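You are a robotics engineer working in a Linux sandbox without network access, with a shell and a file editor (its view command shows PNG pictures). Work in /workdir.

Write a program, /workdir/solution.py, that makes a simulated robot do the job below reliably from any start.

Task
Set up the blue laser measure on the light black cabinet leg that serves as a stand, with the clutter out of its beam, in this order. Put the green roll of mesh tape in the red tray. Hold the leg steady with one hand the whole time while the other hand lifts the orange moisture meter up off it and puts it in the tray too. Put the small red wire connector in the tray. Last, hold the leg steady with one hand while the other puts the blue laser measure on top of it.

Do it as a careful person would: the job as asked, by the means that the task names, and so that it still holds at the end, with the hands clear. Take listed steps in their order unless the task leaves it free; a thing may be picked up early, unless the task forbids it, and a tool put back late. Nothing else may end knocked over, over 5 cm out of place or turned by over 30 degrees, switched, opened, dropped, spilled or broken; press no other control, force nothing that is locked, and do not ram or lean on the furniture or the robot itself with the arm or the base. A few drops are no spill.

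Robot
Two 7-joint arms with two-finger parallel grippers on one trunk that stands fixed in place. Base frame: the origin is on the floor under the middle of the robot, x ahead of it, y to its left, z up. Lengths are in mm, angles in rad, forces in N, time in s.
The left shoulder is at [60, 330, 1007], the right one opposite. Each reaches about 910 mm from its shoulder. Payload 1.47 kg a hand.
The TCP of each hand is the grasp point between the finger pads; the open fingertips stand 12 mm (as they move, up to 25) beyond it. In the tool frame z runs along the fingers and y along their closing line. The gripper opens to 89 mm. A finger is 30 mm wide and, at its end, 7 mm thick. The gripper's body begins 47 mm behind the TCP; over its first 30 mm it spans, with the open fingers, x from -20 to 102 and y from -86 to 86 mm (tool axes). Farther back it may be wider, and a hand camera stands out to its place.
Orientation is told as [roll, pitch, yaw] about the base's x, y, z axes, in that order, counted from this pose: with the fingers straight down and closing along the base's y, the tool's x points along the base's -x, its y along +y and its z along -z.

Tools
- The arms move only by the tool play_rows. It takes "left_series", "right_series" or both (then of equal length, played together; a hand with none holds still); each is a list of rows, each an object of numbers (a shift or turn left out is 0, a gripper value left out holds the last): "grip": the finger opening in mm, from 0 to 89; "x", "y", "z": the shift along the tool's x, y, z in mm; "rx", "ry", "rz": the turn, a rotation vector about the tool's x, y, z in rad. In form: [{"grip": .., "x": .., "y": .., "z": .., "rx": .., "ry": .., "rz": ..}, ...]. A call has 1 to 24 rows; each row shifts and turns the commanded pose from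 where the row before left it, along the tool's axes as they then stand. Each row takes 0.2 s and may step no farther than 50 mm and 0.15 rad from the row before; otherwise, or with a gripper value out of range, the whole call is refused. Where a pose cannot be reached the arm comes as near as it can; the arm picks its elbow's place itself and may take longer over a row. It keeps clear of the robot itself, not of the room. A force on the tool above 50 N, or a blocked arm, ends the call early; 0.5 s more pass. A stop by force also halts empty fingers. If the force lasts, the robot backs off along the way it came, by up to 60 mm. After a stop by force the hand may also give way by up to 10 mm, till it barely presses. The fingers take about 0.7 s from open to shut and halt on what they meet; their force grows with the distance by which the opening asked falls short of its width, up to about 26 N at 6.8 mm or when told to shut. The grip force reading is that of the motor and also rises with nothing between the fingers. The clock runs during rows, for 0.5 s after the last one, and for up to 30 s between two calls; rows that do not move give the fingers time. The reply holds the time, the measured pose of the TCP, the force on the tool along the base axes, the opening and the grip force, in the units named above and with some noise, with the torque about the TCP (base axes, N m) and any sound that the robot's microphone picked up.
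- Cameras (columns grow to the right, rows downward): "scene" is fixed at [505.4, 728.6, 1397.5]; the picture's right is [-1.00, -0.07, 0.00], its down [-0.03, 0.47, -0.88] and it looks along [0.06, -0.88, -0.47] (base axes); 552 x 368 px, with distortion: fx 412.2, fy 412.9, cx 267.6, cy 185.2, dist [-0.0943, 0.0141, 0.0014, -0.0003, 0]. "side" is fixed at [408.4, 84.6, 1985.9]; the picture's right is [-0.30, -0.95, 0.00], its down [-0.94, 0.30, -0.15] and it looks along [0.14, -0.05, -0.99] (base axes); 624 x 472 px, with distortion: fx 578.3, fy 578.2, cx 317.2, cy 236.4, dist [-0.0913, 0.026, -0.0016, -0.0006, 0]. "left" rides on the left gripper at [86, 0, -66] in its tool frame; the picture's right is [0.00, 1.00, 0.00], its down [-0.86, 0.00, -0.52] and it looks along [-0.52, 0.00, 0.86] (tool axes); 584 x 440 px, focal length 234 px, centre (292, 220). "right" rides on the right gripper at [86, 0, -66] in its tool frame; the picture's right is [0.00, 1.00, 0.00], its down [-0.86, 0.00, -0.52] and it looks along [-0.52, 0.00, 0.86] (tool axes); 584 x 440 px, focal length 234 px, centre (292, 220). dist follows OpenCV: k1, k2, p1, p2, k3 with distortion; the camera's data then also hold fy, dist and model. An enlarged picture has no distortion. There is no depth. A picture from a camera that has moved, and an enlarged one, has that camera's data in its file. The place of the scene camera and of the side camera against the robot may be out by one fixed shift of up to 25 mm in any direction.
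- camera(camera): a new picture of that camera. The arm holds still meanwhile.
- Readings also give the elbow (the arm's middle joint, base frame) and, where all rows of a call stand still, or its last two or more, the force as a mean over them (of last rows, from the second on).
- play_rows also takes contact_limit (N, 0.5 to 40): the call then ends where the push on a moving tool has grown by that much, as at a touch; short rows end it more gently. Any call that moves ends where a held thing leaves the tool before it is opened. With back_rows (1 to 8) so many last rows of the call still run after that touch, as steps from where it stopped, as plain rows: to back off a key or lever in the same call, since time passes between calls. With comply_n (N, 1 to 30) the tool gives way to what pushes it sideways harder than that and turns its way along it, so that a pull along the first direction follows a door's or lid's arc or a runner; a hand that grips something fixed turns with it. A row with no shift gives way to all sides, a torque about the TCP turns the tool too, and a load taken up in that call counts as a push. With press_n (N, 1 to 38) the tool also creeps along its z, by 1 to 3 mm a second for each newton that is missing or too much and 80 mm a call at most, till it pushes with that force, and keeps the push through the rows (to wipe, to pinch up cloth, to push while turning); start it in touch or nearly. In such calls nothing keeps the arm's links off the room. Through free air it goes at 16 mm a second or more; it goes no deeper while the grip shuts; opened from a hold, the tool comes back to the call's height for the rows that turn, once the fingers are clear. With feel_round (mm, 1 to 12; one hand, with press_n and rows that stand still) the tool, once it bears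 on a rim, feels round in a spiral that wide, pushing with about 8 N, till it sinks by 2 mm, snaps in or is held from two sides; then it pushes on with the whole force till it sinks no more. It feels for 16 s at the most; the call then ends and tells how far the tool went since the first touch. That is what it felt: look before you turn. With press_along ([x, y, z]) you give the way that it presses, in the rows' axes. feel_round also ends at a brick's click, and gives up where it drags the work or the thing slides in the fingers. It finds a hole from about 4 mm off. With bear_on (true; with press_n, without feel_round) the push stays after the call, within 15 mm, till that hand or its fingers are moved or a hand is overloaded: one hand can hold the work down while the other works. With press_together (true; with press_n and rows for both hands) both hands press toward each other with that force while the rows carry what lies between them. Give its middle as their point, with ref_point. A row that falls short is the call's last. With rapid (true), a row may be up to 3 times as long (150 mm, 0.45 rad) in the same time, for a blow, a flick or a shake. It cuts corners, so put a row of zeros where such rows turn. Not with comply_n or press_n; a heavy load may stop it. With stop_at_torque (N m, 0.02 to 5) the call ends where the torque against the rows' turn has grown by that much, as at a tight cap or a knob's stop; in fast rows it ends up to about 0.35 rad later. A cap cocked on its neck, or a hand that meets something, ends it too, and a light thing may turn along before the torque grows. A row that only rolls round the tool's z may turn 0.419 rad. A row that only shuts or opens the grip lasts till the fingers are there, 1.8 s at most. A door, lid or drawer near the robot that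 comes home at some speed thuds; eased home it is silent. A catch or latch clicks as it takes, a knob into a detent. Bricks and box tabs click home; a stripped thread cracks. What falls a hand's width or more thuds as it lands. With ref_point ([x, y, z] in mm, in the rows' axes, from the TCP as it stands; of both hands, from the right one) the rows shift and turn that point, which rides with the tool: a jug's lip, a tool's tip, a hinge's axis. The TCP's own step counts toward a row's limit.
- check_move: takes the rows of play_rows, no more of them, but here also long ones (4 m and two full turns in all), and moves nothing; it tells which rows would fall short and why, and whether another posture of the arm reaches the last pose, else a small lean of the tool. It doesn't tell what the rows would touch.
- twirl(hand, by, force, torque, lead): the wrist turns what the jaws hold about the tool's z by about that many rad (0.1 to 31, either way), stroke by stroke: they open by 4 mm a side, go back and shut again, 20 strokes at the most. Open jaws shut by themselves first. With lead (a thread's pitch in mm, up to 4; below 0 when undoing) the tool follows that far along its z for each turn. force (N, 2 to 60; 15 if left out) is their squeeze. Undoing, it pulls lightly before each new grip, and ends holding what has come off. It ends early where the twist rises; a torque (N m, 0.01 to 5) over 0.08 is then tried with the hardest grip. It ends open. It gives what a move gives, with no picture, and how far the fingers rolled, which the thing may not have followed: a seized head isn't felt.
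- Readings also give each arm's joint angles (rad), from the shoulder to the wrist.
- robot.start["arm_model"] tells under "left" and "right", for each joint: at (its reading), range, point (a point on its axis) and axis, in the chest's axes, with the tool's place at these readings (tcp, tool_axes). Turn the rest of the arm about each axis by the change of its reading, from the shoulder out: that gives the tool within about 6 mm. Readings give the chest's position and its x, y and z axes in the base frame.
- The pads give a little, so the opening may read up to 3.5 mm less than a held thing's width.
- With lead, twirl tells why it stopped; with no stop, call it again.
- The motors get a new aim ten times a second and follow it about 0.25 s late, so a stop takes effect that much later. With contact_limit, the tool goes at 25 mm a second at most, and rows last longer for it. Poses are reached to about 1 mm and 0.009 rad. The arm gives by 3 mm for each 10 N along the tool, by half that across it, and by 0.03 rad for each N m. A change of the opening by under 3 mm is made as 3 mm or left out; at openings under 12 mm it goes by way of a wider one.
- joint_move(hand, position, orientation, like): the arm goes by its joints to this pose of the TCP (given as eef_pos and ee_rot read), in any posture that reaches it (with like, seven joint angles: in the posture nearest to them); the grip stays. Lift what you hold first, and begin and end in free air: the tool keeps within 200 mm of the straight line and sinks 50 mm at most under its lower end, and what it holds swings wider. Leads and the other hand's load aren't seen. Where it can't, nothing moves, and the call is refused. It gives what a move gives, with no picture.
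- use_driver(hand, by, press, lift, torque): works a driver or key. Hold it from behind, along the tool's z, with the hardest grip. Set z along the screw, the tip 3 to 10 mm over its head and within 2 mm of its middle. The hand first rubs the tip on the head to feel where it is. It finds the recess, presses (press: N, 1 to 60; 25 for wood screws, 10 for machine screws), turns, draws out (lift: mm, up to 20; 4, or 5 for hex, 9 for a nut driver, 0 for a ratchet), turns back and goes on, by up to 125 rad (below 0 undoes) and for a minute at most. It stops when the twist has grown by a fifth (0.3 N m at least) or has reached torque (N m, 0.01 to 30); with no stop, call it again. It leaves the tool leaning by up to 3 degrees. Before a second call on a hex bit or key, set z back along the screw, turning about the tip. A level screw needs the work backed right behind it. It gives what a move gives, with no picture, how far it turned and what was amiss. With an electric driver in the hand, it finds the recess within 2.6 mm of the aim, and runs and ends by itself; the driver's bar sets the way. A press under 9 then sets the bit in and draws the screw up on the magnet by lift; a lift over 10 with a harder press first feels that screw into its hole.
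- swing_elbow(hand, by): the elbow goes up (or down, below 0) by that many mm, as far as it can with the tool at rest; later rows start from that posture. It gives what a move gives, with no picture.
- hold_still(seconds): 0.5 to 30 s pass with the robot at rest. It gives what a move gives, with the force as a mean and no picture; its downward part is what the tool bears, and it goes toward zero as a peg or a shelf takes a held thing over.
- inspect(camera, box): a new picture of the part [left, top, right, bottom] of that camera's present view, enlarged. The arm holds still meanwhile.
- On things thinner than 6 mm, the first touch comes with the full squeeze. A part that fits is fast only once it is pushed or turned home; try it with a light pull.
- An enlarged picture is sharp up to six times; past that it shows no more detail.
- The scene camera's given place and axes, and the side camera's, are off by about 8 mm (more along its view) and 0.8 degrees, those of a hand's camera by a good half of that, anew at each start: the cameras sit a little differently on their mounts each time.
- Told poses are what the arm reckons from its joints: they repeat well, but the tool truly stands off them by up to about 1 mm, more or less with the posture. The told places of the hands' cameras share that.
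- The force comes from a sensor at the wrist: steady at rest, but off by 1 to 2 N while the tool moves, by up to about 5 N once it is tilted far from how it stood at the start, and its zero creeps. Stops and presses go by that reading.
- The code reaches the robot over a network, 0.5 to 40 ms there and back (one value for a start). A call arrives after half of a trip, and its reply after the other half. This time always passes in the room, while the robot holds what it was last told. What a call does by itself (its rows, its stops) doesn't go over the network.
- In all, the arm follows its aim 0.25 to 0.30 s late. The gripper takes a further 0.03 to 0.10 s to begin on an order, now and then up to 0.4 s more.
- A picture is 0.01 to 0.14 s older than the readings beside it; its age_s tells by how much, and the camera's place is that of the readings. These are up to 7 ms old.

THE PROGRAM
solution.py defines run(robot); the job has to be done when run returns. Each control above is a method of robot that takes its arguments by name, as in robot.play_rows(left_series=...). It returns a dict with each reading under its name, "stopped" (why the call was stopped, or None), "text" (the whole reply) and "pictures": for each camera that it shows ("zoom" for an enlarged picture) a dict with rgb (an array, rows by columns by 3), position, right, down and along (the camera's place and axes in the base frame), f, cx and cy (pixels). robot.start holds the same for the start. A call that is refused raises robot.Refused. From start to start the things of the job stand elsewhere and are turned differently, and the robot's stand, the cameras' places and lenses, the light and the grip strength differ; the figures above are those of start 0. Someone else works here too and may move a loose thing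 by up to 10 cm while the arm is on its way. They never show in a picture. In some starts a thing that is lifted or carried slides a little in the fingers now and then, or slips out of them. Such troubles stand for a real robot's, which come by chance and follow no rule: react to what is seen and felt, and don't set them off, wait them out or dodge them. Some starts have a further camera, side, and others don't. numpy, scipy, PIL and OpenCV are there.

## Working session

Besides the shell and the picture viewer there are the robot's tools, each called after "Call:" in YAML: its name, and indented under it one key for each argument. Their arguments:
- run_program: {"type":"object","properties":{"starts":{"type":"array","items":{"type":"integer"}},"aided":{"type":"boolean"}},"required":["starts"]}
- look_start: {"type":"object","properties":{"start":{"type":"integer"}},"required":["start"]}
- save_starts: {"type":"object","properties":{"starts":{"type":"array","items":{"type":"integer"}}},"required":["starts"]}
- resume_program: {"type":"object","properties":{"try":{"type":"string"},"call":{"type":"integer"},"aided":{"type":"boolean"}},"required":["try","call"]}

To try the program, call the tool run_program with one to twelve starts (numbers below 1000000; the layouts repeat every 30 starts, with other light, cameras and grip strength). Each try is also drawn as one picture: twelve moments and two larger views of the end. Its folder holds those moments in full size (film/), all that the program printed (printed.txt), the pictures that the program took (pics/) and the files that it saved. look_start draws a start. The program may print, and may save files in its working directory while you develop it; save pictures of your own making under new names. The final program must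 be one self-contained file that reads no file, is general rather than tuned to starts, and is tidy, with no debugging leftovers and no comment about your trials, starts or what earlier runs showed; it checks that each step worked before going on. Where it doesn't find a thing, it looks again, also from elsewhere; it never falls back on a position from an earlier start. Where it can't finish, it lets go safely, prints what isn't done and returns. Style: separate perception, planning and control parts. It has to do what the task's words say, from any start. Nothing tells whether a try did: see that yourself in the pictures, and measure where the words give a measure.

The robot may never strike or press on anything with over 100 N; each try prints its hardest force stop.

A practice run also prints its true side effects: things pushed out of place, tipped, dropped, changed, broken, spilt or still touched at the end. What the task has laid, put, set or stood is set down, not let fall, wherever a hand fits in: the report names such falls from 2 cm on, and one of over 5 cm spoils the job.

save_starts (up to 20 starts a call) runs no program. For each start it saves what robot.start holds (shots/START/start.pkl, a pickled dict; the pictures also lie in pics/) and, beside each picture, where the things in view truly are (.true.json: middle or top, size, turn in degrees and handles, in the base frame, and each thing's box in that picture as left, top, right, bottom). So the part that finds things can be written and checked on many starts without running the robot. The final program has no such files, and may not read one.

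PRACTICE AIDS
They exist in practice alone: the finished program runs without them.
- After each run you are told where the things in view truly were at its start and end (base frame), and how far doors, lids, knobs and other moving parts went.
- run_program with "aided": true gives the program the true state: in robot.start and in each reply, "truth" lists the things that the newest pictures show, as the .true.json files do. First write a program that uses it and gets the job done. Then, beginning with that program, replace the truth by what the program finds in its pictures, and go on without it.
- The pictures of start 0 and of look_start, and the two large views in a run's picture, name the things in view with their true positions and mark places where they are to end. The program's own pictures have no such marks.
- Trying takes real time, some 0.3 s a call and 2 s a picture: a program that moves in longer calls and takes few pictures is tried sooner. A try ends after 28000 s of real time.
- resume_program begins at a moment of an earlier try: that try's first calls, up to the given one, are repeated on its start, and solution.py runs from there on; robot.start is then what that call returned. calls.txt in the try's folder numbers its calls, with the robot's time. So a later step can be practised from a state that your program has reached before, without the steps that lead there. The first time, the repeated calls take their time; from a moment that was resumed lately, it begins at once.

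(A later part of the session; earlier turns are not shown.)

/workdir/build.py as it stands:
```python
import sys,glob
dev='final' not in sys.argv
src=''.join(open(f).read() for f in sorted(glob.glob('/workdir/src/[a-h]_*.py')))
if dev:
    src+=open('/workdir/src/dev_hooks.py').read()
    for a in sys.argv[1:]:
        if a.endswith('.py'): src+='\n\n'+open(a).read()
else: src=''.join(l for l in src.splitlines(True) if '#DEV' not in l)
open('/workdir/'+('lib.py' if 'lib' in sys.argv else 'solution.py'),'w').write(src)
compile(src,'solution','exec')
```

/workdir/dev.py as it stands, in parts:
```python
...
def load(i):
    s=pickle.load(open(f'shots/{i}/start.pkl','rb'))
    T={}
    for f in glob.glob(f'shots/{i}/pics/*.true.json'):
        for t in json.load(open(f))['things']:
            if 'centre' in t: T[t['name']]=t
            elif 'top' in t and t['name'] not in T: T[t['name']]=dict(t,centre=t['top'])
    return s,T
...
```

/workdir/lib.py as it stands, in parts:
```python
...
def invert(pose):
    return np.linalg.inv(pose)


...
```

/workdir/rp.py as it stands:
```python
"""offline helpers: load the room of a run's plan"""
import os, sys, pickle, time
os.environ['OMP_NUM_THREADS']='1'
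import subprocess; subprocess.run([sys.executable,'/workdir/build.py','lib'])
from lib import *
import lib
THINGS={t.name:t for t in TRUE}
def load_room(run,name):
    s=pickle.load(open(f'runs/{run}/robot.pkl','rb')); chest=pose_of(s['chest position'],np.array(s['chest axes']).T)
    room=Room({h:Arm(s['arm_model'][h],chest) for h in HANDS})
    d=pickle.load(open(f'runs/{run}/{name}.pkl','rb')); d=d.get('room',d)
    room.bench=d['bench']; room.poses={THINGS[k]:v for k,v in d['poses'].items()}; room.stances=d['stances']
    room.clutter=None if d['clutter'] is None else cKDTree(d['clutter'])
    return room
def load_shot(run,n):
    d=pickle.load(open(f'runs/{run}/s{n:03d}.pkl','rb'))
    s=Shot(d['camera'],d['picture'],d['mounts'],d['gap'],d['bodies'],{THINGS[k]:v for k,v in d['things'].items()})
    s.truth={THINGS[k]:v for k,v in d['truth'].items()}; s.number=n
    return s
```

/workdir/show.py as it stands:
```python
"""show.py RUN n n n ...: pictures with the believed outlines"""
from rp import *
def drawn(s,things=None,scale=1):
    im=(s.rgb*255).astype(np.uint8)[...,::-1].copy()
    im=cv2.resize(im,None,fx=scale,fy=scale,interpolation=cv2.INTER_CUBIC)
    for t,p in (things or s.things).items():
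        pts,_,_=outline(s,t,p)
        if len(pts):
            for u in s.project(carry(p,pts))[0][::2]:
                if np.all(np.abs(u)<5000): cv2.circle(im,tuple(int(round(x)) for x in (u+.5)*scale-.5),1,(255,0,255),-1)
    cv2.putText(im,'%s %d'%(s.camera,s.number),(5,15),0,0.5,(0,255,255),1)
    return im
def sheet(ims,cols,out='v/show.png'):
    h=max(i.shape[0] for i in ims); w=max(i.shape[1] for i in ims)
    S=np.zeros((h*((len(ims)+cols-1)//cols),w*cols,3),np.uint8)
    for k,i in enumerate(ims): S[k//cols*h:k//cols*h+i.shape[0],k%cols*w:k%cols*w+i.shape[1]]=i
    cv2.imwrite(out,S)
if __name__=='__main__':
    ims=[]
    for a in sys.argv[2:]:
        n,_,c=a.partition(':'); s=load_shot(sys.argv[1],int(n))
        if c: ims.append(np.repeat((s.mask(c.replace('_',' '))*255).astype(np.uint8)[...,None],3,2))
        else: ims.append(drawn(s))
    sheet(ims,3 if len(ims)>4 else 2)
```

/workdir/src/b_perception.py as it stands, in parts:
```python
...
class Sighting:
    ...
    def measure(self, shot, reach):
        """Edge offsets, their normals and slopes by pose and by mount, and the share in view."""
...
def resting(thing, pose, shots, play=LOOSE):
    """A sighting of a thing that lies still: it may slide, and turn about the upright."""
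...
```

Call:
run_program:
  starts: [74,76,78,80,82,83,85,88,89,90,91,86]
  aided: true

```text
start 74: the program ran to its end; ended at 435 s after 215 calls; force stops 0; side effects: none; picture: runs/030_start74/film.png
truly, at the start (base frame, mm): mesh tape middle [724.0, -411.0, 916.0], turned 48.0 degrees; punch list tray top [489.0, -160.0, 894.0], turned 45.0 degrees; cabinet leg middle [663.0, 45.0, 940.0], turned -135.0 degrees; moisture meter middle [657.0, 39.0, 1004.0], turned -135.0 degrees; wire connector middle [623.0, -57.0, 903.0], turned 176.0 degrees; laser measure middle [692.0, 204.0, 905.0], turned -48.0 degrees; moisture meter power switch middle [698.0, 80.0, 1025.0], turned to -0.0 degrees (shut 0.0, open 50.0); punch list tray middle [489.0, -160.0, 920.0], turned 45.0 degrees; laser measure power switch middle [659.0, 240.0, 927.0], turned to 0.0 degrees (shut 0.0, open 50.0); laser measure measure key middle [681.0, 216.0, 924.0], slid to -0.0 (shut 0.0, open 4.0)
truly, at the end (base frame, mm): mesh tape middle [724.0, -411.0, 916.0], turned 48.0 degrees; punch list tray top [489.0, -160.0, 894.0], turned 45.0 degrees; cabinet leg middle [663.0, 45.0, 940.0], turned -135.0 degrees; moisture meter middle [657.0, 39.0, 1004.0], turned -135.0 degrees; wire connector middle [623.0, -57.0, 903.0], turned 176.0 degrees; laser measure middle [692.0, 204.0, 905.0], turned -48.0 degrees
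truly, parts that move: moisture meter power switch turns from 0 (shut) to 50 (open) degrees: -0 at the start, -0 to -0 on the way, -0 at the end; laser measure power switch turns from 0 (shut) to 50 (open) degrees: 0 at the start, 0 to 0 on the way, 0 at the end; laser measure measure key slides from 0 (shut) to 4 (open) mm: -0 at the start, -0 to -0 on the way, -0 at the end
Trying again to put the mesh tape in the red tray: the mesh tape is not where it was
Trying again to put the mesh tape in the red tray: the mesh tape is not where it was
Trying again to put the mesh tape in the red tray: the mesh tape is not where it was
Trying again to put the mesh tape in the red tray: the mesh tape is not where it was
Trying again to put the mesh tape in the red tray: the mesh tape is not where it was
Trying again to put the mesh tape in the red tray: the mesh tape is not where it was
Trying again to put the mesh tape in the red tray: the mesh tape is not where it was
Trying again to put the mesh tape in the red tray: the mesh tape is not where it was
Trying again to put the mesh tape in the red tray: the mesh tape is not where it was
Trying again to put the mesh tape in the red tray: the mesh tape is not where it was
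Trying again to put the mesh tape in the red tray: the mesh tape is not where it was
Trying again to put the mesh tape in the red tray: the mesh tape is not where it was
Trying again to put the mesh tape in the red tray: the mesh tape is not where it was
Trying again to put the mesh tape in the red tray: the mesh tape is not where it was
Trying again to put the mesh tape in the red tray: the mesh tape is not where it was
Trying again to put the mesh tape in the red tray: the mesh tape is not where it was
Stopping: it went wrong too often
Not done: put the mesh tape in the red tray
Not done: put the moisture meter in the red tray
Not done: put the wire connector in the red tray
Not done: put the laser measure on the cabinet leg

start 76: the program ran to its end; ended at 316 s after 186 calls; force stops 0; side effects: none; picture: runs/030_start76/film.png
truly, at the start (base frame, mm): mesh tape middle [600.0, -148.0, 915.0], turned 141.0 degrees; punch list tray top [427.0, -21.0, 894.0], turned -129.0 degrees; cabinet leg middle [657.0, 121.0, 940.0], turned -135.0 degrees; moisture meter middle [652.0, 116.0, 1004.0], turned -135.0 degrees; wire connector middle [579.0, 209.0, 903.0], turned 96.0 degrees; laser measure middle [933.0, 140.0, 905.0], turned 54.0 degrees; punch list tray middle [427.0, -21.0, 920.0], turned -129.0 degrees; moisture meter power switch middle [692.0, 157.0, 1025.0], turned to -0.0 degrees (shut 0.0, open 50.0)
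truly, at the end (base frame, mm): mesh tape middle [454.0, 14.0, 919.0], turned -160.0 degrees; punch list tray top [427.0, -21.0, 894.0], turned -129.0 degrees; cabinet leg middle [658.0, 120.0, 940.0], turned -135.0 degrees; moisture meter middle [380.0, -78.0, 908.0], turned 141.0 degrees; wire connector middle [455.0, 13.0, 907.0], turned 88.0 degrees; laser measure middle [658.0, 122.0, 1005.0], turned 10.0 degrees
truly, parts that move: moisture meter power switch turns from 0 (shut) to 50 (open) degrees: -0 at the start, -0 to -0 on the way, -0 at the end; laser measure power switch turns from 0 (shut) to 50 (open) degrees: 0 at the start, 0 to 0 on the way, -0 at the end; laser measure measure key slides from 0 (shut) to 4 (open) mm: -0 at the start, -0 to -0 on the way, -0 at the end; bar clamp screw handle turns from 0 (shut) to 2160 (open) degrees: 0 at the start, 0 to 0 on the way, 0 at the end
Trying again to put the mesh tape in the red tray: the mesh tape is not where it was
All four steps are done.

start 78: the program ran to its end; ended at 470 s after 251 calls; force stops 0; side effects: none; picture: runs/030_start78/film.png
truly, at the start (base frame, mm): mesh tape middle [720.0, 255.0, 915.0], turned 60.0 degrees; punch list tray top [421.0, 250.0, 894.0], turned 0.0 degrees; cabinet leg middle [424.0, 500.0, 940.0], turned -90.0 degrees; moisture meter middle [424.0, 493.0, 1004.0], turned -90.0 degrees; wire connector middle [444.0, 369.0, 903.0], turned 165.0 degrees; laser measure middle [582.0, 699.0, 905.0], turned 65.0 degrees; moisture meter power switch middle [424.0, 550.0, 1025.0], turned to -0.0 degrees (shut 0.0, open 50.0); punch list tray middle [421.0, 250.0, 920.0], turned 0.0 degrees
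truly, at the end (base frame, mm): mesh tape middle [466.0, 245.0, 919.0], turned 105.0 degrees; punch list tray top [421.0, 250.0, 894.0], turned 0.0 degrees; cabinet leg middle [424.0, 500.0, 940.0], turned -91.0 degrees; moisture meter middle [341.0, 252.0, 908.0], turned -81.0 degrees; wire connector middle [466.0, 244.0, 907.0], turned 167.0 degrees; laser measure middle [424.0, 500.0, 1005.0], turned 60.0 degrees; laser measure power switch middle [400.0, 458.0, 1027.0], turned to -0.0 degrees (shut 0.0, open 50.0); laser measure measure key middle [416.0, 486.0, 1024.0], slid to -0.0 (shut 0.0, open 4.0); moisture meter power switch middle [333.0, 309.0, 929.0], turned to -0.0 degrees (shut 0.0, open 50.0); punch list tray middle [421.0, 250.0, 920.0], turned 0.0 degrees
truly, parts that move: moisture meter power switch turns from 0 (shut) to 50 (open) degrees: -0 at the start, -0 to -0 on the way, -0 at the end; laser measure power switch turns from 0 (shut) to 50 (open) degrees: 0 at the start, 0 to 0 on the way, -0 at the end; laser measure measure key slides from 0 (shut) to 4 (open) mm: -0 at the start, -0 to -0 on the way, -0 at the end
Trying again to put the mesh tape in the red tray: the mesh tape is not where it was
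Trying again to put the laser measure on the cabinet leg: the laser measure slipped out of the fingers
All four steps are done.

start 80: the program ran to its end; ended at 343 s after 178 calls; force stops 0; side effects: none; picture: runs/030_start80/film.png
truly, at the start (base frame, mm): mesh tape middle [666.0, -484.0, 915.0], turned -179.0 degrees; punch list tray top [461.0, -236.0, 894.0], turned 124.0 degrees; cabinet leg middle [613.0, -47.0, 940.0], turned -135.0 degrees; moisture meter middle [608.0, -53.0, 1004.0], turned -135.0 degrees; wire connector middle [656.0, -167.0, 903.0], turned -37.0 degrees; laser measure middle [924.0, 193.0, 905.0], turned 77.0 degrees; moisture meter power switch middle [649.0, -12.0, 1025.0], turned to -0.0 degrees (shut 0.0, open 50.0); punch list tray middle [461.0, -236.0, 920.0], turned 124.0 degrees
truly, at the end (base frame, mm): mesh tape middle [489.0, -271.0, 919.0], turned -170.0 degrees; punch list tray top [461.0, -236.0, 894.0], turned 124.0 degrees; cabinet leg middle [613.0, -47.0, 940.0], turned -135.0 degrees; moisture meter middle [414.0, -181.0, 908.0], turned -146.0 degrees; wire connector middle [485.0, -269.0, 907.0], turned -52.0 degrees; laser measure middle [616.0, -47.0, 1005.0], turned 50.0 degrees; punch list tray middle [461.0, -236.0, 920.0], turned 124.0 degrees
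truly, parts that move: moisture meter power switch turns from 0 (shut) to 50 (open) degrees: -0 at the start, -0 to -0 on the way, -0 at the end; laser measure power switch turns from 0 (shut) to 50 (open) degrees: 0 at the start, 0 to 0 on the way, -0 at the end; laser measure measure key slides from 0 (shut) to 4 (open) mm: -0 at the start, -0 to -0 on the way, -0 at the end
All four steps are done.

start 82: the program ran to its end; ended at 322 s after 194 calls; force stops 0; side effects: none; picture: runs/030_start82/film.png
truly, at the start (base frame, mm): mesh tape middle [741.0, -259.0, 915.0], turned -58.0 degrees; punch list tray top [525.0, -2.0, 894.0], turned 36.0 degrees; cabinet leg middle [740.0, 108.0, 940.0], turned -135.0 degrees; moisture meter middle [735.0, 103.0, 1004.0], turned -135.0 degrees; wire connector middle [852.0, 161.0, 903.0], turned -164.0 degrees; laser measure middle [794.0, 323.0, 905.0], turned -48.0 degrees; punch list tray middle [525.0, -2.0, 920.0], turned 36.0 degrees; moisture meter power switch middle [776.0, 144.0, 1025.0], turned to -0.0 degrees (shut 0.0, open 50.0)
truly, at the end (base frame, mm): mesh tape middle [491.0, -32.0, 919.0], turned -97.0 degrees; punch list tray top [525.0, -2.0, 894.0], turned 36.0 degrees; cabinet leg middle [740.0, 108.0, 940.0], turned -136.0 degrees; moisture meter middle [574.0, 43.0, 908.0], turned 126.0 degrees; wire connector middle [490.0, -33.0, 907.0], turned 172.0 degrees; laser measure middle [742.0, 108.0, 1005.0], turned 0.0 degrees
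truly, parts that move: moisture meter power switch turns from 0 (shut) to 50 (open) degrees: -0 at the start, -0 to -0 on the way, -0 at the end; laser measure measure key slides from 0 (shut) to 4 (open) mm: -0 at the start, -0 to -0 on the way, -0 at the end; laser measure power switch turns from 0 (shut) to 50 (open) degrees: 0 at the start, 0 to 0 on the way, -0 at the end
Trying again to put the mesh tape in the red tray: the mesh tape is not where it was
Trying again to put the laser measure on the cabinet leg: the laser measure slipped out of the fingers
Trying again to put the laser measure on the cabinet leg: the laser measure slipped out of the fingers
All four steps are done.

start 83: the program ran to its end; ended at 271 s after 146 calls; force stops 0; side effects: none; picture: runs/030_start83/film.png
truly, at the start (base frame, mm): mesh tape middle [740.0, -213.0, 915.0], turned -103.0 degrees; punch list tray top [551.0, 15.0, 894.0], turned -45.0 degrees; cabinet leg middle [728.0, 192.0, 940.0], turned -135.0 degrees; moisture meter middle [722.0, 186.0, 1004.0], turned -135.0 degrees; wire connector middle [658.0, 91.0, 903.0], turned 9.0 degrees; laser measure middle [795.0, 346.0, 905.0], turned 139.0 degrees
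truly, at the end (base frame, mm): mesh tape middle [521.0, 45.0, 919.0], turned -121.0 degrees; punch list tray top [551.0, 15.0, 894.0], turned -45.0 degrees; cabinet leg middle [728.0, 191.0, 940.0], turned -139.0 degrees; moisture meter middle [609.0, -42.0, 908.0], turned -143.0 degrees; laser measure middle [729.0, 191.0, 1005.0], turned 90.0 degrees
truly, parts that move: moisture meter power switch turns from 0 (shut) to 50 (open) degrees: -0 at the start, -0 to -0 on the way, -0 at the end; laser measure measure key slides from 0 (shut) to 4 (open) mm: -0 at the start, -0 to -0 on the way, -0 at the end; laser measure power switch turns from 0 (shut) to 50 (open) degrees: 0 at the start, 0 to 0 on the way, -0 at the end; bar clamp screw handle turns from 0 (shut) to 2160 (open) degrees: 0 at the start, 0 to 0 on the way, 0 at the end
All four steps are done.

start 85: the program ran to its end; ended at 405 s after 223 calls; force stops 0; side effects: none; picture: runs/030_start85/film.png
truly, at the start (base frame, mm): mesh tape middle [952.0, -179.0, 915.0], turned 104.0 degrees; punch list tray top [703.0, -160.0, 894.0], turned 167.0 degrees; cabinet leg middle [756.0, 100.0, 940.0], turned -90.0 degrees; moisture meter middle [756.0, 92.0, 1004.0], turned -90.0 degrees; wire connector middle [624.0, 205.0, 903.0], turned 45.0 degrees; laser measure middle [888.0, 290.0, 905.0], turned -101.0 degrees; punch list tray middle [703.0, -160.0, 920.0], turned 167.0 degrees
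truly, at the end (base frame, mm): mesh tape middle [661.0, -146.0, 919.0], turned -146.0 degrees; punch list tray top [703.0, -160.0, 894.0], turned 167.0 degrees; cabinet leg middle [758.0, 100.0, 940.0], turned -88.0 degrees; moisture meter middle [783.0, -176.0, 908.0], turned -111.0 degrees; wire connector middle [662.0, -147.0, 907.0], turned 29.0 degrees; laser measure middle [758.0, 100.0, 1005.0], turned -171.0 degrees
truly, parts that move: moisture meter power switch turns from 0 (shut) to 50 (open) degrees: -0 at the start, -0 to -0 on the way, -0 at the end; laser measure measure key slides from 0 (shut) to 4 (open) mm: -0 at the start, -0 to -0 on the way, -0 at the end; laser measure power switch turns from 0 (shut) to 50 (open) degrees: 0 at the start, 0 to 0 on the way, -0 at the end
All four steps are done.

start 88: the program ran to its end; ended at 313 s after 181 calls; force stops 0; side effects: none; picture: runs/030_start88/film.png
truly, at the start (base frame, mm): mesh tape middle [597.0, 155.0, 915.0], turned 177.0 degrees; punch list tray top [372.0, 200.0, 894.0], turned 0.0 degrees; cabinet leg middle [372.0, 450.0, 940.0], turned -90.0 degrees; moisture meter middle [372.0, 442.0, 1004.0], turned -90.0 degrees; wire connector middle [415.0, 328.0, 903.0], turned -48.0 degrees; laser measure middle [501.0, 691.0, 905.0], turned 163.0 degrees; moisture meter power switch middle [372.0, 500.0, 1025.0], turned to -0.0 degrees (shut 0.0, open 50.0); punch list tray middle [372.0, 200.0, 920.0], turned 0.0 degrees; laser measure measure key middle [517.0, 686.0, 924.0], slid to -0.0 (shut 0.0, open 4.0); laser measure power switch middle [547.0, 677.0, 927.0], turned to 0.0 degrees (shut 0.0, open 50.0); green cord middle [653.0, 444.0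, 894.0]
truly, at the end (base frame, mm): mesh tape middle [416.0, 204.0, 919.0], turned 151.0 degrees; cabinet leg middle [357.0, 440.0, 940.0], turned -99.0 degrees; moisture meter middle [303.0, 199.0, 908.0], turned -91.0 degrees; wire connector middle [417.0, 202.0, 907.0], turned -28.0 degrees; laser measure middle [353.0, 443.0, 1005.0], turned -131.0 degrees; laser measure measure key middle [364.0, 456.0, 1024.0], slid to -0.0 (shut 0.0, open 4.0); laser measure power switch middle [384.0, 480.0, 1027.0], turned to -0.0 degrees (shut 0.0, open 50.0); moisture meter power switch middle [303.0, 257.0, 929.0], turned to -0.0 degrees (shut 0.0, open 50.0); punch list tray middle [372.0, 200.0, 920.0], turned 0.0 degrees
truly, parts that move: moisture meter power switch turns from 0 (shut) to 50 (open) degrees: -0 at the start, -0 to -0 on the way, -0 at the end; laser measure measure key slides from 0 (shut) to 4 (open) mm: -0 at the start, -0 to -0 on the way, -0 at the end; laser measure power switch turns from 0 (shut) to 50 (open) degrees: 0 at the start, 0 to 0 on the way, -0 at the end
All four steps are done.

start 89: the program ran to its end; ended at 350 s after 186 calls; force stops 0; side effects: none; picture: runs/030_start89/film.png
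truly, at the start (base frame, mm): mesh tape middle [690.0, -284.0, 915.0], turned 79.0 degrees; punch list tray top [451.0, 16.0, 894.0], turned 47.0 degrees; cabinet leg middle [624.0, 153.0, 940.0], turned -135.0 degrees; moisture meter middle [619.0, 148.0, 1004.0], turned -135.0 degrees; wire connector middle [694.0, 210.0, 903.0], turned 88.0 degrees; laser measure middle [771.0, 248.0, 905.0], turned -65.0 degrees; punch list tray middle [451.0, 16.0, 920.0], turned 47.0 degrees; moisture meter power switch middle [660.0, 189.0, 1025.0], turned to -0.0 degrees (shut 0.0, open 50.0)
truly, at the end (base frame, mm): mesh tape middle [424.0, -20.0, 919.0], turned 53.0 degrees; punch list tray top [451.0, 16.0, 894.0], turned 47.0 degrees; cabinet leg middle [626.0, 153.0, 940.0], turned -135.0 degrees; moisture meter middle [503.0, 73.0, 908.0], turned 144.0 degrees; wire connector middle [425.0, -21.0, 907.0], turned 75.0 degrees; laser measure middle [625.0, 153.0, 1005.0], turned -120.0 degrees
truly, parts that move: moisture meter power switch turns from 0 (shut) to 50 (open) degrees: -0 at the start, -0 to -0 on the way, -0 at the end; laser measure measure key slides from 0 (shut) to 4 (open) mm: -0 at the start, -0 to -0 on the way, -0 at the end; laser measure power switch turns from 0 (shut) to 50 (open) degrees: 0 at the start, 0 to 0 on the way, -0 at the end
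Trying again to put the laser measure on the cabinet leg: the laser measure is not where it was
All four steps are done.

start 90: the program ran to its end; ended at 388 s after 193 calls; force stops 0; side effects: none; picture: runs/030_start90/film.png
truly, at the start (base frame, mm): mesh tape middle [691.0, -322.0, 915.0], turned -83.0 degrees; punch list tray top [529.0, -105.0, 894.0], turned -45.0 degrees; cabinet leg middle [706.0, 72.0, 940.0], turned -135.0 degrees; moisture meter middle [700.0, 67.0, 1004.0], turned -135.0 degrees; wire connector middle [601.0, 47.0, 903.0], turned 110.0 degrees; laser measure middle [735.0, 214.0, 905.0], turned -9.0 degrees; punch list tray middle [529.0, -105.0, 920.0], turned -45.0 degrees
truly, at the end (base frame, mm): mesh tape middle [557.0, -139.0, 919.0], turned -82.0 degrees; cabinet leg middle [705.0, 73.0, 940.0], turned -135.0 degrees; moisture meter middle [473.0, -46.0, 908.0], turned -127.0 degrees; wire connector middle [564.0, -138.0, 907.0], turned 124.0 degrees; laser measure middle [706.0, 72.0, 1005.0], turned 0.0 degrees
truly, parts that move: moisture meter power switch turns from 0 (shut) to 50 (open) degrees: -0 at the start, -0 to -0 on the way, -0 at the end; laser measure power switch turns from 0 (shut) to 50 (open) degrees: 0 at the start, 0 to 0 on the way, -0 at the end; laser measure measure key slides from 0 (shut) to 4 (open) mm: -0 at the start, -0 to -0 on the way, -0 at the end
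All four steps are done.

start 91: the program ran to its end; ended at 298 s after 167 calls; force stops 0; side effects: none; picture: runs/030_start91/film.png
truly, at the start (base frame, mm): mesh tape middle [634.0, -329.0, 915.0], turned -119.0 degrees; punch list tray top [436.0, -82.0, 894.0], turned -45.0 degrees; cabinet leg middle [612.0, 95.0, 940.0], turned -135.0 degrees; moisture meter middle [607.0, 90.0, 1004.0], turned -135.0 degrees; wire connector middle [593.0, 20.0, 903.0], turned 94.0 degrees; laser measure middle [918.0, 336.0, 905.0], turned 121.0 degrees; punch list tray middle [436.0, -82.0, 920.0], turned -45.0 degrees; moisture meter power switch middle [648.0, 130.0, 1025.0], turned to -0.0 degrees (shut 0.0, open 50.0)
truly, at the end (base frame, mm): mesh tape middle [408.0, -47.0, 919.0], turned -79.0 degrees; punch list tray top [436.0, -82.0, 894.0], turned -45.0 degrees; cabinet leg middle [613.0, 94.0, 940.0], turned -134.0 degrees; moisture meter middle [481.0, -138.0, 908.0], turned -135.0 degrees; wire connector middle [408.0, -50.0, 907.0], turned 103.0 degrees; laser measure middle [614.0, 94.0, 1005.0], turned -160.0 degrees
truly, parts that move: moisture meter power switch turns from 0 (shut) to 50 (open) degrees: -0 at the start, -0 to -0 on the way, -0 at the end; laser measure measure key slides from 0 (shut) to 4 (open) mm: -0 at the start, -0 to -0 on the way, -0 at the end; laser measure power switch turns from 0 (shut) to 50 (open) degrees: 0 at the start, 0 to 0 on the way, -0 at the end
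All four steps are done.

start 86: the program ran to its end; ended at 248 s after 153 calls; force stops 0; side effects: none; picture: runs/030_start86/film.png
truly, at the start (base frame, mm): mesh tape middle [720.0, -263.0, 915.0], turned -40.0 degrees; punch list tray top [508.0, -74.0, 894.0], turned 140.0 degrees; cabinet leg middle [741.0, 37.0, 940.0], turned -135.0 degrees; moisture meter middle [736.0, 32.0, 1004.0], turned -135.0 degrees; wire connector middle [814.0, 97.0, 903.0], turned 75.0 degrees; laser measure middle [921.0, 194.0, 905.0], turned -31.0 degrees
truly, at the end (base frame, mm): mesh tape middle [478.0, -42.0, 919.0], turned -21.0 degrees; punch list tray top [508.0, -74.0, 894.0], turned 140.0 degrees; cabinet leg middle [737.0, 36.0, 940.0], turned -136.0 degrees; moisture meter middle [554.0, -122.0, 908.0], turned -131.0 degrees; wire connector middle [478.0, -35.0, 907.0], turned 127.0 degrees; laser measure middle [738.0, 34.0, 1005.0], turned -1.0 degrees
truly, parts that move: moisture meter power switch turns from 0 (shut) to 50 (open) degrees: -0 at the start, -0 to -0 on the way, -0 at the end; laser measure power switch turns from 0 (shut) to 50 (open) degrees: 0 at the start, 0 to 0 on the way, -0 at the end; laser measure measure key slides from 0 (shut) to 4 (open) mm: -0 at the start, -0 to -0 on the way, -0 at the end
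All four steps are done.
```

```bash
cd /workdir; grep -H "slipped" runs/0{1,2,3}*/trace.txt | sed 's/runs.//; s/.trace.txt//' | cut -c1-90; for r in 030_start78 030_start82; do echo == $r; grep -v "  fit \|spot tray\|spot leg" runs/$r/trace.txt | grep -B7 -A1 "slipped" | cut -c1-175; done
```

```text
015_start1:290.2|  63 SETBACK the laser measure slipped out of the fingers
015_start7:296.3|  80 SETBACK the laser measure slipped out of the fingers
015_start9:251.5|  70 SETBACK the laser measure slipped out of the fingers
015_start9:274.6|  71 SETBACK the laser measure slipped out of the fingers
020_start13:254.0|  34 SETBACK the laser measure slipped out of the fingers
020_start13:274.7|  35 SETBACK the laser measure slipped out of the fingers
027_start19:252.3|  37 SETBACK the laser measure slipped out of the fingers
030_start78:412.0| 162 SETBACK the laser measure slipped out of the fingers
030_start82:253.7|  61 SETBACK the laser measure slipped out of the fingers
030_start82:274.9|  63 SETBACK the laser measure slipped out of the fingers
== 030_start78
406.5| 162   > r play_ 6 [671.2 202.5 920. ] F [0.1 0.1 0.3] g 82.30   
409.3| 162   > r play_ 9 [670.9 202.8 919.8] F [ 0.  -0.3  0.3] g 54.80   
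409.3| 162 gripped laser measure 54.80 55
410.4| 162   > r play_ 3 [671.  202.2 930.7] F [ 0.   0.4 -2. ] g 54.80   
410.4| 162 in hand laser measure 0.98 0.92 True [ 0.2 -0.  -1.4] [0.4 0.2 0.3] s72 err [-0.3  0.2 -1.4]
410.4| 162 delivery 0.98 short 0 cl 15.40 [ 424.3  499.7 1005. ]
412.0| 162   > r play_ 7 [ 670.7  203.3 1009.9] F [-0.1  0.  -0.6] g 0.00  stopped in row 5 (right hand): the held thing left the tool; the commanded pose is now the measured 
412.0| 162 SETBACK the laser measure slipped out of the fingers
414.2| 162   > r joint 0 [ 619.4  200.7 1029.7] F [0.3 0.3 0.2] g 0.00  dq 0.01  
== 030_start82
247.4|  61   > l play_ 6 [772.9 346.  919.4] F [-0.1  0.1  0. ] g 83.00   
250.7|  61   > l play_ 9 [773.7 346.8 919.6] F [-0.5 -0.6  0.9] g 55.10   
250.7|  61 gripped laser measure 55.10 55
251.8|  61   > l play_ 3 [773.4 346.5 931.8] F [-0.2 -0.1 -1.4] g 55.10   
251.8|  61 in hand laser measure 0.95 0.96 True [ 0.1  0.1 -0.8] [-0.   0.6  0.2] s53 err [-0.  -0.1 -0.4]
251.8|  61 delivery 2.55 short 0 cl 5.16 [ 741.4  108.6 1005. ]
253.7|  61   > l play_ 7 [ 772.3  346.9 1015.1] F [ 0.1 -0.3  0.5] g 0.00  stopped in row 6 (left hand): the held thing left the tool; the commanded pose is now the measured o
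253.7|  61 SETBACK the laser measure slipped out of the fingers
255.5|  61   > l joint 0 [ 717.3  325.6 1029.1] F [0.  0.2 0.2] g 0.00  dq 0.05  
--
268.4|  63   > l play_ 6 [771.8 354.7 919.6] F [-0.1 -0.2  0.2] g 83.00   
271.7|  63   > l play_ 9 [771.9 354.4 920. ] F [-0.2  0.2  0.9] g 54.70   
271.7|  63 gripped laser measure 54.70 55
272.8|  63   > l play_ 3 [771.2 353.7 931.8] F [-0.1  0.  -1.5] g 54.70   
272.8|  63 in hand laser measure 1.00 0.94 True [ 0.1  0.1 -0.8] [-0.2 -0.3 -0.5] s60 err [-0.1  0.4 -0.7]
272.8|  63 delivery 2.17 short 0 cl 2.05 [ 741.4  108.6 1005. ]
274.9|  63   > l play_ 7 [ 771.2  354.8 1035. ] F [-0.1  0.   0.5] g 0.00  stopped in row 7 (left hand): the held thing left the tool; the commanded pose is now the measured o
274.9|  63 SETBACK the laser measure slipped out of the fingers
277.0|  63   > l joint 0 [ 718.   334.1 1028.3] F [-0.3 -0.1  0.2] g 0.00  dq 0.03  
```

```bash
cd /workdir; grep -v "fit tray\|fit leg\|fit meter\|fit measure\|fit conn\|spot tray" runs/030_start74/trace.txt | sed -n '/===== mesh/,$p' | cut -c1-140 | head -36; echo == 88; grep  "fit leg\|PLAN\|=====\|gripped\|set down\|SETB" runs/030_start88/trace.txt | sed -n '/===== moist/,$p' | cut -c1-120 | awk 'NR%1==0' | head -50
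```

```text
 29.0|  19 ===== mesh tape
 29.0|  19       fit tape s11,s12 [ 724.5 -412.6  915. ] 0 up 1 sup 0.22 view 1.00 moved 0.34 err [ 0.5 -1.6 -1. ]
 29.0|  19       spot tape s11,s12 [ 706.9 -450.6  915. ] -0 up 1 sup 0.56 view 1.00 moved 41.88 err [-17.1 -39.6  -1. ]
 29.0|  19       spot measure s11,s12 [676.1 191.6 905. ] -49 up 1 sup 0.47 view 1.00 moved 19.96 err [-15.9 -12.4  -0. ]
 29.0|  19       spot leg s11,s12 [645.5  25.7 940. ] 0 up 1 sup 0.54 view 0.60 moved 26.52 err [-17.5 -19.3   0. ]
 29.0|  20       spot connector s11,s12 [622.8 -57.4 903. ] 0 up 1 sup 0.49 view 1.00 moved 0.21 err [-0.2 -0.4  0. ]
 29.0|  22 PLAN 1 r 2.1(g0.7 t12 x53 o28|d1.4 sh0 cl2) None
 49.3|  22   > r play_ 1 [ 221.2 -533.8 1056.5] F [-0.2  0.3 -0.3] g 74.10   
 50.8|  22   > r joint 0 [ 455.2 -465.8 1095. ] F [-0.5  0.1  0. ] g 74.10  dq 0.00  
 52.3|  22   > r joint 0 [ 688.4 -398.5 1014. ] F [-0.4  0.8 -0.1] g 74.10  dq 0.01  
 52.3|  22       fit tape r13 [ 706.9 -450.6  915. ] -0 up 1 sup 0.09 view 0.91 moved 0.02 err [-17.1 -39.6  -1. ]
 52.3|  22       spot tape r13 [ 724.2 -411.1  915. ] 0 up 1 sup 0.75 view 0.97 moved 43.12 err [ 0.2 -0.1 -1. ]
 53.5|  22   > r hold_ 0 [ 688.3 -399.  1013.9] F [-0.5  0.9 -0.4] g 74.10   
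 53.5|  22       fit tape r14 [ 723.7 -411.1  915. ] 0 up 1 sup 0.74 view 0.97 moved 0.41 err [-0.3 -0.1 -1. ]
 54.7|  22   > r hold_ 0 [ 688.3 -399.  1013.8] F [-0.5  0.7 -0.3] g 74.10   
 54.7|  22 SETBACK the mesh tape is not where it was
 56.2|  22   > r joint 0 [ 454.8 -466.3 1095.6] F [-0.1  0.6 -0.4] g 74.10  dq 0.01  
 58.3|  22   > r joint 0 [ 222.7 -533.4 1057.4] F [ 0.   0.  -0.3] g 74.10  dq 0.03  
 60.0|  22   > r play_ 1 [ 221.4 -533.7 1057.5] F [-0.1  0.  -0.2] g 88.80   
 60.0|  22       fit tape s15,s16 [ 724.7 -411.8  915. ] 0 up 1 sup 0.21 view 1.00 moved 1.15 err [ 0.7 -0.8 -1. ]
 60.0|  22       spot tape s15,s16 [ 706.5 -450.5  915. ] -0 up 1 sup 0.52 view 1.00 moved 43.02 err [-17.5 -39.5  -1. ]
 60.0|  22       spot measure s15,s16 [691.1 204.2 905. ] -49 up 1 sup 0.46 view 1.00 moved 0.42 err [-0.9  0.2 -0. ]
 60.0|  22       spot leg s15,s16 [645.9  26.4 940. ] 0 up 1 sup 0.56 view 0.59 moved 25.71 err [-17.1 -18.6   0. ]
 60.0|  23       spot connector s15,s16 [622.8 -57.5 903. ] 0 up 1 sup 0.48 view 1.00 moved 0.12 err [-0.2 -0.5  0. ]
 60.0|  28 PLAN 2 r 1.4(g0.6 t0 x53 o28|d0.8 sh0 cl3) None
 67.1|  28   > r play_ 1 [ 221.4 -533.6 1057.4] F [-0.4  0.1  0. ] g 72.00   
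 68.5|  28   > r joint 0 [ 451.7 -468.2 1094.9] F [-0.1  0.1  0. ] g 72.00  dq 0.01  
 70.1|  28   > r joint 0 [ 680.5 -404.2 1013.1] F [ 0.   0.1 -0.2] g 72.00  dq 0.01  
 70.1|  28       fit tape r17 [ 707.4 -450.8  915. ] -0 up 1 sup 0.08 view 0.90 moved 0.96 err [-16.6 -39.8  -1. ]
 70.1|  28       spot tape r17 [ 724.4 -411.2  915. ] -0 up 1 sup 0.85 view 0.98 moved 43.27 err [ 0.4 -0.2 -1. ]
 71.3|  28   > r hold_ 0 [ 680.  -405.2 1012.9] F [0.  0.1 0.2] g 72.00   
 71.3|  28       fit tape r18 [ 724.5 -411.5  915. ] -0 up 1 sup 0.83 view 0.96 moved 0.38 err [ 0.5 -0.5 -1. ]
 72.5|  28   > r hold_ 0 [ 680.1 -405.2 1012.9] F [-0.2  0.   0.1] g 72.00   
 72.5|  28 SETBACK the mesh tape is not where it was
 75.0|  28   > r joint 0 [ 452.  -469.3 1095. ] F [-0.3  0.   0. ] g 72.00  dq 0.02  
 76.5|  28   > r joint 0 [ 221.5 -533.3 1056.2] F [ 0.3  0.  -0.2] g 72.00  dq 0.03  
== 88
 99.8|  41 ===== moisture meter
 99.8|  42       fit leg s19,s20 [371.2 450.3 940. ] 0 up 1 sup 0.86 view 0.80 moved 1.02 err [-0.8  0.3  0. ]
 99.8|  50 PLAN 2 r 4.1(g1.7 t34 x57 o28|d1.6 sh0 cl2) hold 0.8 spare 49 slope 11
113.3|  50       fit leg l21 [369.  446.8 940. ] -0 up 1 sup 0.75 view 0.51 moved 4.89 err [-3.  -3.2  0. ]
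116.9|  50       fit leg l22 [368.8 446.1 940. ] -0 up 1 sup 0.45 view 0.66 moved 0.75 err [-3.2 -3.9  0. ]
119.3|  50       fit leg l23 [368.7 445.7 940. ] -0 up 1 sup 0.72 view 0.49 moved 0.42 err [-3.3 -4.3  0. ]
121.7|  50       fit leg l24 [370.3 446.9 940. ] -0 up 1 sup 0.26 view 0.25 moved 2.04 err [-1.7 -3.1  0. ]
140.5|  50 gripped moisture meter 55.10 55
152.3|  51 set down False [0.9 0.5 0.6]
166.6|  51       fit leg l31 [368.6 445.4 940. ] -0 up 1 sup 0.68 view 1.00 moved 0.29 err [-4.4 -4.6  0. ]
170.9|  51 ===== wire connector
170.9|  51       fit leg s32,s33 [371.3 449.2 940. ] -0 up 1 sup 0.91 view 1.00 moved 4.67 err [-1.7 -0.8  0. ]
170.9|  52 PLAN 3 l 2.0(g0.7 t0 x19 o28|d1.2 sh0 cl5) None
176.5|  52       fit leg l34 [368.3 447.1 940. ] -0 up 1 sup 0.13 view 0.51 moved 1.79 err [-4.7 -2.9  0. ]
178.9|  53       fit leg l35 [368.9 447.5 940. ] -0 up 1 sup 0.09 view 0.68 moved 2.12 err [-4.1 -2.5  0. ]
181.4|  53       fit leg l36 [371.2 449.5 940. ] -0 up 1 sup 0.42 view 0.35 moved 4.84 err [-1.8 -0.5  0. ]
184.2|  53 gripped wire connector 16.70 18
185.3|  53       fit leg l37 [368.7 446.6 940. ] -0 up 1 sup 0.17 view 0.20 moved 1.23 err [-4.3 -3.4  0. ]
196.2|  53 set down True [ 0.3 -0.1 -0.2]
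204.9|  53 ===== laser measure
204.9|  53       fit leg s40,s41 [371.3 449.2 940. ] -0 up 1 sup 0.92 view 1.00 moved 4.67 err [-1.7 -0.8  0. ]
204.9|  56 PLAN 4 none
204.9|  64 PLAN 5 l 5.5(g0.5 t0 x18 o28|d0.6 sh0 cl4) None
220.5|  64       fit leg l42 [369.8 447.3 940. ] -0 up 1 sup 1.00 view 0.16 moved 2.27 err [-3.2 -2.7  0. ]
229.3|  64 gripped laser measure 55.10 55
236.9|  64       fit leg l46 [368.4 446.  940. ] -0 up 1 sup 0.05 view 0.67 moved 0.67 err [8.4 8.  0. ]
240.3|  64 set down True [ 0.1  0.3 -0.6]
247.6|  64       fit leg l47 [366.8 443.1 940. ] -0 up 1 sup 0.13 view 0.80 moved 2.92 err [8.8 2.1 0. ]
248.8|  65       fit leg l48 [358.  440.3 940. ] -0 up 1 sup 0.94 view 1.00 moved 0.02 err [ 0.  -0.7  0. ]
250.3|  65       fit leg s49,s50 [356.9 441.1 940. ] -0 up 1 sup 0.90 view 1.00 moved 1.35 err [-1.1  0.1  0. ]
250.3|  68 PLAN 6 r 3.2(g0.9 t34 x34 o28|d0.7 sh0 cl13) hold 0.8 spare 14 slope 11
257.5|  68       fit leg l51 [358.6 438.7 940. ] -0 up 1 sup 0.83 view 1.00 moved 1.68 err [ 0.6 -2.3  0. ]
261.1|  68       fit leg l52 [360.5 437.5 940. ] -0 up 1 sup 0.59 view 1.00 moved 3.70 err [ 2.5 -3.5  0. ]
263.5|  68       fit leg l53 [360.3 438.1 940. ] -0 up 1 sup 0.56 view 1.00 moved 3.16 err [ 2.3 -2.9  0. ]
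266.1|  68       fit leg l54 [359.1 439.1 940. ] -0 up 1 sup 0.76 view 1.00 moved 1.51 err [ 1.1 -1.9  0. ]
274.2|  68       fit leg r55 [356.9 439.8 940. ] -0 up 1 sup 0.38 view 0.49 moved 2.37 err [-0.1 -0.2  0. ]
276.7|  68       fit leg r56 [353.8 442.2 940. ] 0 up 1 sup 0.60 view 0.34 moved 1.05 err [-3.2  2.2  0. ]
279.1|  69       fit leg r57 [354.2 440.8 940. ] -0 up 1 sup 0.56 view 0.27 moved 1.44 err [-2.8  0.8  0. ]
282.0|  69 gripped laser measure 54.70 55
283.1|  69       fit leg r58 [354.5 440.9 940. ] -0 up 1 sup 0.54 view 0.30 moved 1.49 err [-2.5  0.9  0. ]
291.4|  69 set down True [-0.2  0.6 -0.7]
308.1|  69       fit leg l61 [357.8 438.5 940. ] -0 up 1 sup 0.89 view 0.78 moved 5.48 err [ 0.8 -1.5  0. ]
```

```bash
cd /workdir; grep " bench " runs/030_start74/trace.txt | cut -c1-420; grep " bench " runs/028_start44/trace.txt | cut -c1-420; cat show2.py; python show2.py 030 74:11 74:12
```

```text
  0.0|   1 bench [ 264.8 -126.7] -135.00 {'scene': array([-1.4, 16.4, -3. ,  0.2,  0.3, -0.4]), 'right': array([ 1. ,  2.1,  5.8, -0.5, -0.6, -0. ]), 'left': array([ 0.2,  4.2,  0.1, -0.1, -0.1,  0.1]), 'side': array([ 1.7,  5.6, 19.1,  0. , -0.4,  0. ])}
 29.0|   3 bench [ 270.9 -128.3] -135.00 {'scene': array([ 0.7,  2.2,  1.3,  0.1, -0. ,  0. ]), 'right': array([-0.5,  2.4,  5.1, -0.2,  0.2,  0. ]), 'left': array([-1.6,  7. ,  4.4, -0.4, -0.1,  0. ]), 'side': array([-2.5,  2.6, 24.6,  0. , -0.2,  0.1])}
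  0.0|   1 bench [ 272.1 -126.7] -135.00 {'scene': array([ 0.2, 17.6,  6.8,  0.7, -0.4, -0.4]), 'right': array([ 2.7, -0.4, -3.6, -0.6, -0.8,  0.3]), 'left': array([ 0.3,  0.9, -0.8, -0.4, -0.4,  0.1]), 'side': array([-7.5, -1.3,  0.7, -0. ,  0. ,  0.4])}
 30.4|   3 bench [ 270.2 -128.7] -135.00 {'scene': array([ 3.4,  6.9, -1.4, -0.1,  0. ,  0. ]), 'right': array([ 1.8,  1.3, -5.3,  0.2, -0.1,  0.8]), 'left': array([ 0.2,  1.8,  0.5,  0.1, -0.4,  0.5]), 'side': array([-2.2,  1.9,  7. ,  0.2, -0.1,  0.8])}
"""show2.py RUNPREFIX start:n[:mask] ..."""
from show import *
ims=[]
for a in sys.argv[2:]:
    st,n,*c=a.split(':'); s=load_shot(f'{sys.argv[1]}_start{st}',int(n))
    im=np.repeat((s.mask(c[0].replace('_',' '))*255).astype(np.uint8)[...,None],3,2) if c else drawn(s)
    cv2.putText(im,'start '+st,(120,15),0,0.5,(0,255,255),1); ims.append(im)
sheet(ims,3 if len(ims)>4 else 2)
```

View /workdir/v/show.png

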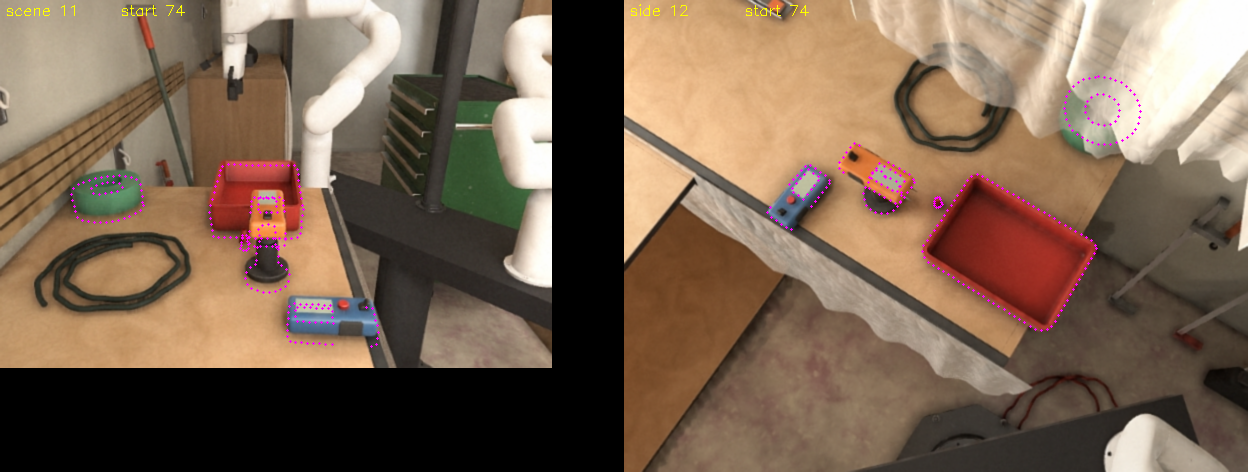

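```bash
cd /workdir; cat > q24.py <<'EOF'
from rp import *
run=sys.argv[1]
for n in range(1,13):
    d=pickle.load(open(f'runs/{run}/s{n:03d}.pkl','rb'))
    if d['camera']!='scene': continue
    s=load_shot(run,n); s.bench=d['room']['bench']
    room=load_room(run,'s011')
    print(n,'cam in bench',None if s.bench is None else (invert(s.bench)@s.pose)[:3,3], s.mounts['scene'])
    for t,p in room.poses.items():
        g=resting(t,p,[s]); o=g.measure(s,12); print('   ',t.name,len(o[0]),np.isfinite(o[0]).sum(),round(o[4],2))
EOF
python q24.py 030_start74; grep -h " bench " runs/029*/trace.txt runs/030*/trace.txt | sed "s/.*'scene': array(\([^)]*\)).*/\1/" | paste - - | head -24
```

```text
1 cam in bench None [0. 0. 0. 0. 0. 0.]
    red tray 101 84 1.0
    moisture meter 68 55 1.0
    mesh tape 89 63 1.0
    laser measure 94 69 1.0
    cabinet leg 63 45 1.0
    wire connector 24 14 1.0
5 cam in bench [-1041.6   160.2   431.2] [-1.4 16.4 -3.   0.   0.  -0. ]
    red tray 88 87 0.88
    moisture meter 67 61 1.0
    mesh tape 89 66 1.0
    laser measure 92 67 1.0
    cabinet leg 46 41 0.73
    wire connector 24 20 1.0
11 cam in bench [-1028.8   152.6   442.6] [ 0.7  2.2  1.3  0.  -0.   0. ]
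    red tray 86 82 0.85
    moisture meter 68 56 1.0
    mesh tape 89 64 1.0
    laser measure 94 71 1.0
    cabinet leg 42 35 0.67
    wire connector 24 14 1.0
[ 2. , 16.4, -1.7, -0.3, -0.6,  1.3]	[ 4.2, 15.6, -0.5, -0.4, -0.6,  1.3]
[ 2.4, 19.6, 20.7, -0.1,  0.4,  0.9]	[ 7. , 20.9, 16.7, -0.1,  0.1,  0.7]
[-12. ,  13. ,   7.1,   0.9,  -0.7,   0.7]	[ 1.3, 15.5,  1.5,  0.9, -1.1,  0.5]
[-4.2, 15.1, 13.9, -0.6,  0.3, -0.6]	[ 0.9, 14.1, 18.1, -0.7, -0.1, -0.6]
[-9. , 12. ,  9.9, -0.3,  0.4,  0.7]	[ 2.2, 13.5,  6.1, -0.2,  0.1,  0.5]
[ -0.9,  13.7, -10.6,  -0.1,  -0.1,  -0.2]	[ 5.1, 16.9, -7.8, -0.1, -0.2, -0.3]
[ 9.2, 24.3, 13.7, -0.8,  0. ,  0.6]	[ 9.9, 21.8, 16.4, -1. , -0. ,  0.7]
[-4.5,  7.8, -7.2, -1.8,  0.1,  0.9]	[-5.5, 19.7, -6.1, -1.3,  0.1,  0.1]
[-4.5, 16.7,  4. , -0.3, -0.3, -0.4]	[-0.2, 21.8, -1.3, -0.2, -0.4, -0.5]
[-4.9,  7.5, -2.9, -0.3, -0.2,  0.7]	[-1.1,  8.3, -3.9, -0.4, -0.3,  0.7]
[ 5. , 16.8, -3.6,  0. , -0.1,  0.2]	[ 5.4, 17.5,  5.7,  0.1, -0.2,  0.3]
[  0.1,   7.9, -14.2,  -0. ,   0.5,  -0.5]	[  5.4,   9.5, -15. ,   0.1,   0.4,  -0.6]
[-1.4, 16.4, -3. ,  0.2,  0.3, -0.4]	[ 0.7,  2.2,  1.3,  0.1, -0. ,  0. ]
[ 4.1, 12.1, -2.6, -0.1,  0.8,  0.1]	[12.4, 12.6, -6.7, -0.1,  0.5, -0.2]
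[-14.4,  16.9,  -7.2,  -0.1,   0.3,   0.5]	[-15.7,  19.4,  -6.8,  -0. ,   0.4,   0.5]
[-0.9, 17.2,  4.1, -0.1,  0. ,  0.1]	[ 4.3, 18.1,  4.8, -0. ,  0.2,  0.1]
[-3.7, 23.5, 13.7, -0. , -0.7, -0.8]	[ 5.3, 21.6, 14.4, -0.1, -1. , -0.9]
[-9.9, 18. ,  8.7,  0.3, -0.2, -0.3]	[-1.9, 16.9, 10.3,  0.1, -0.4, -0.1]
[-10.9,  17. ,   6. ,   0.2,  -0.2,  -0.1]	[ 0.8, 14.4,  2.5, -0. , -0.6, -0.2]
[ 8.3, 24.6, -8.7,  0.1,  0.2,  0.5]	[11.1, 23.4, -1.5,  0. ,  0.1,  0.4]
[ 3.5,  6.2, -6. , -0.2,  0.8, -0.6]	[  4.9,  10.2, -10.5,   0. ,   0.3,  -0.8]
[-11.3,  20.2,  10. ,  -0.2,  -0.2,   0. ]	[-3.8, 19.9, 11.4, -0.2, -0.5, -0. ]
[ -1.3,  19.3, -23.2,   0. ,   0.4,   0.3]	[0., 0., 0., 0., 0., 0.]
[-2.8, 15.5, 13.8, -0.6, -0.8, -0.8]	[-3.6, 15.8, 12.6, -0.6, -0.7, -0.8]
```

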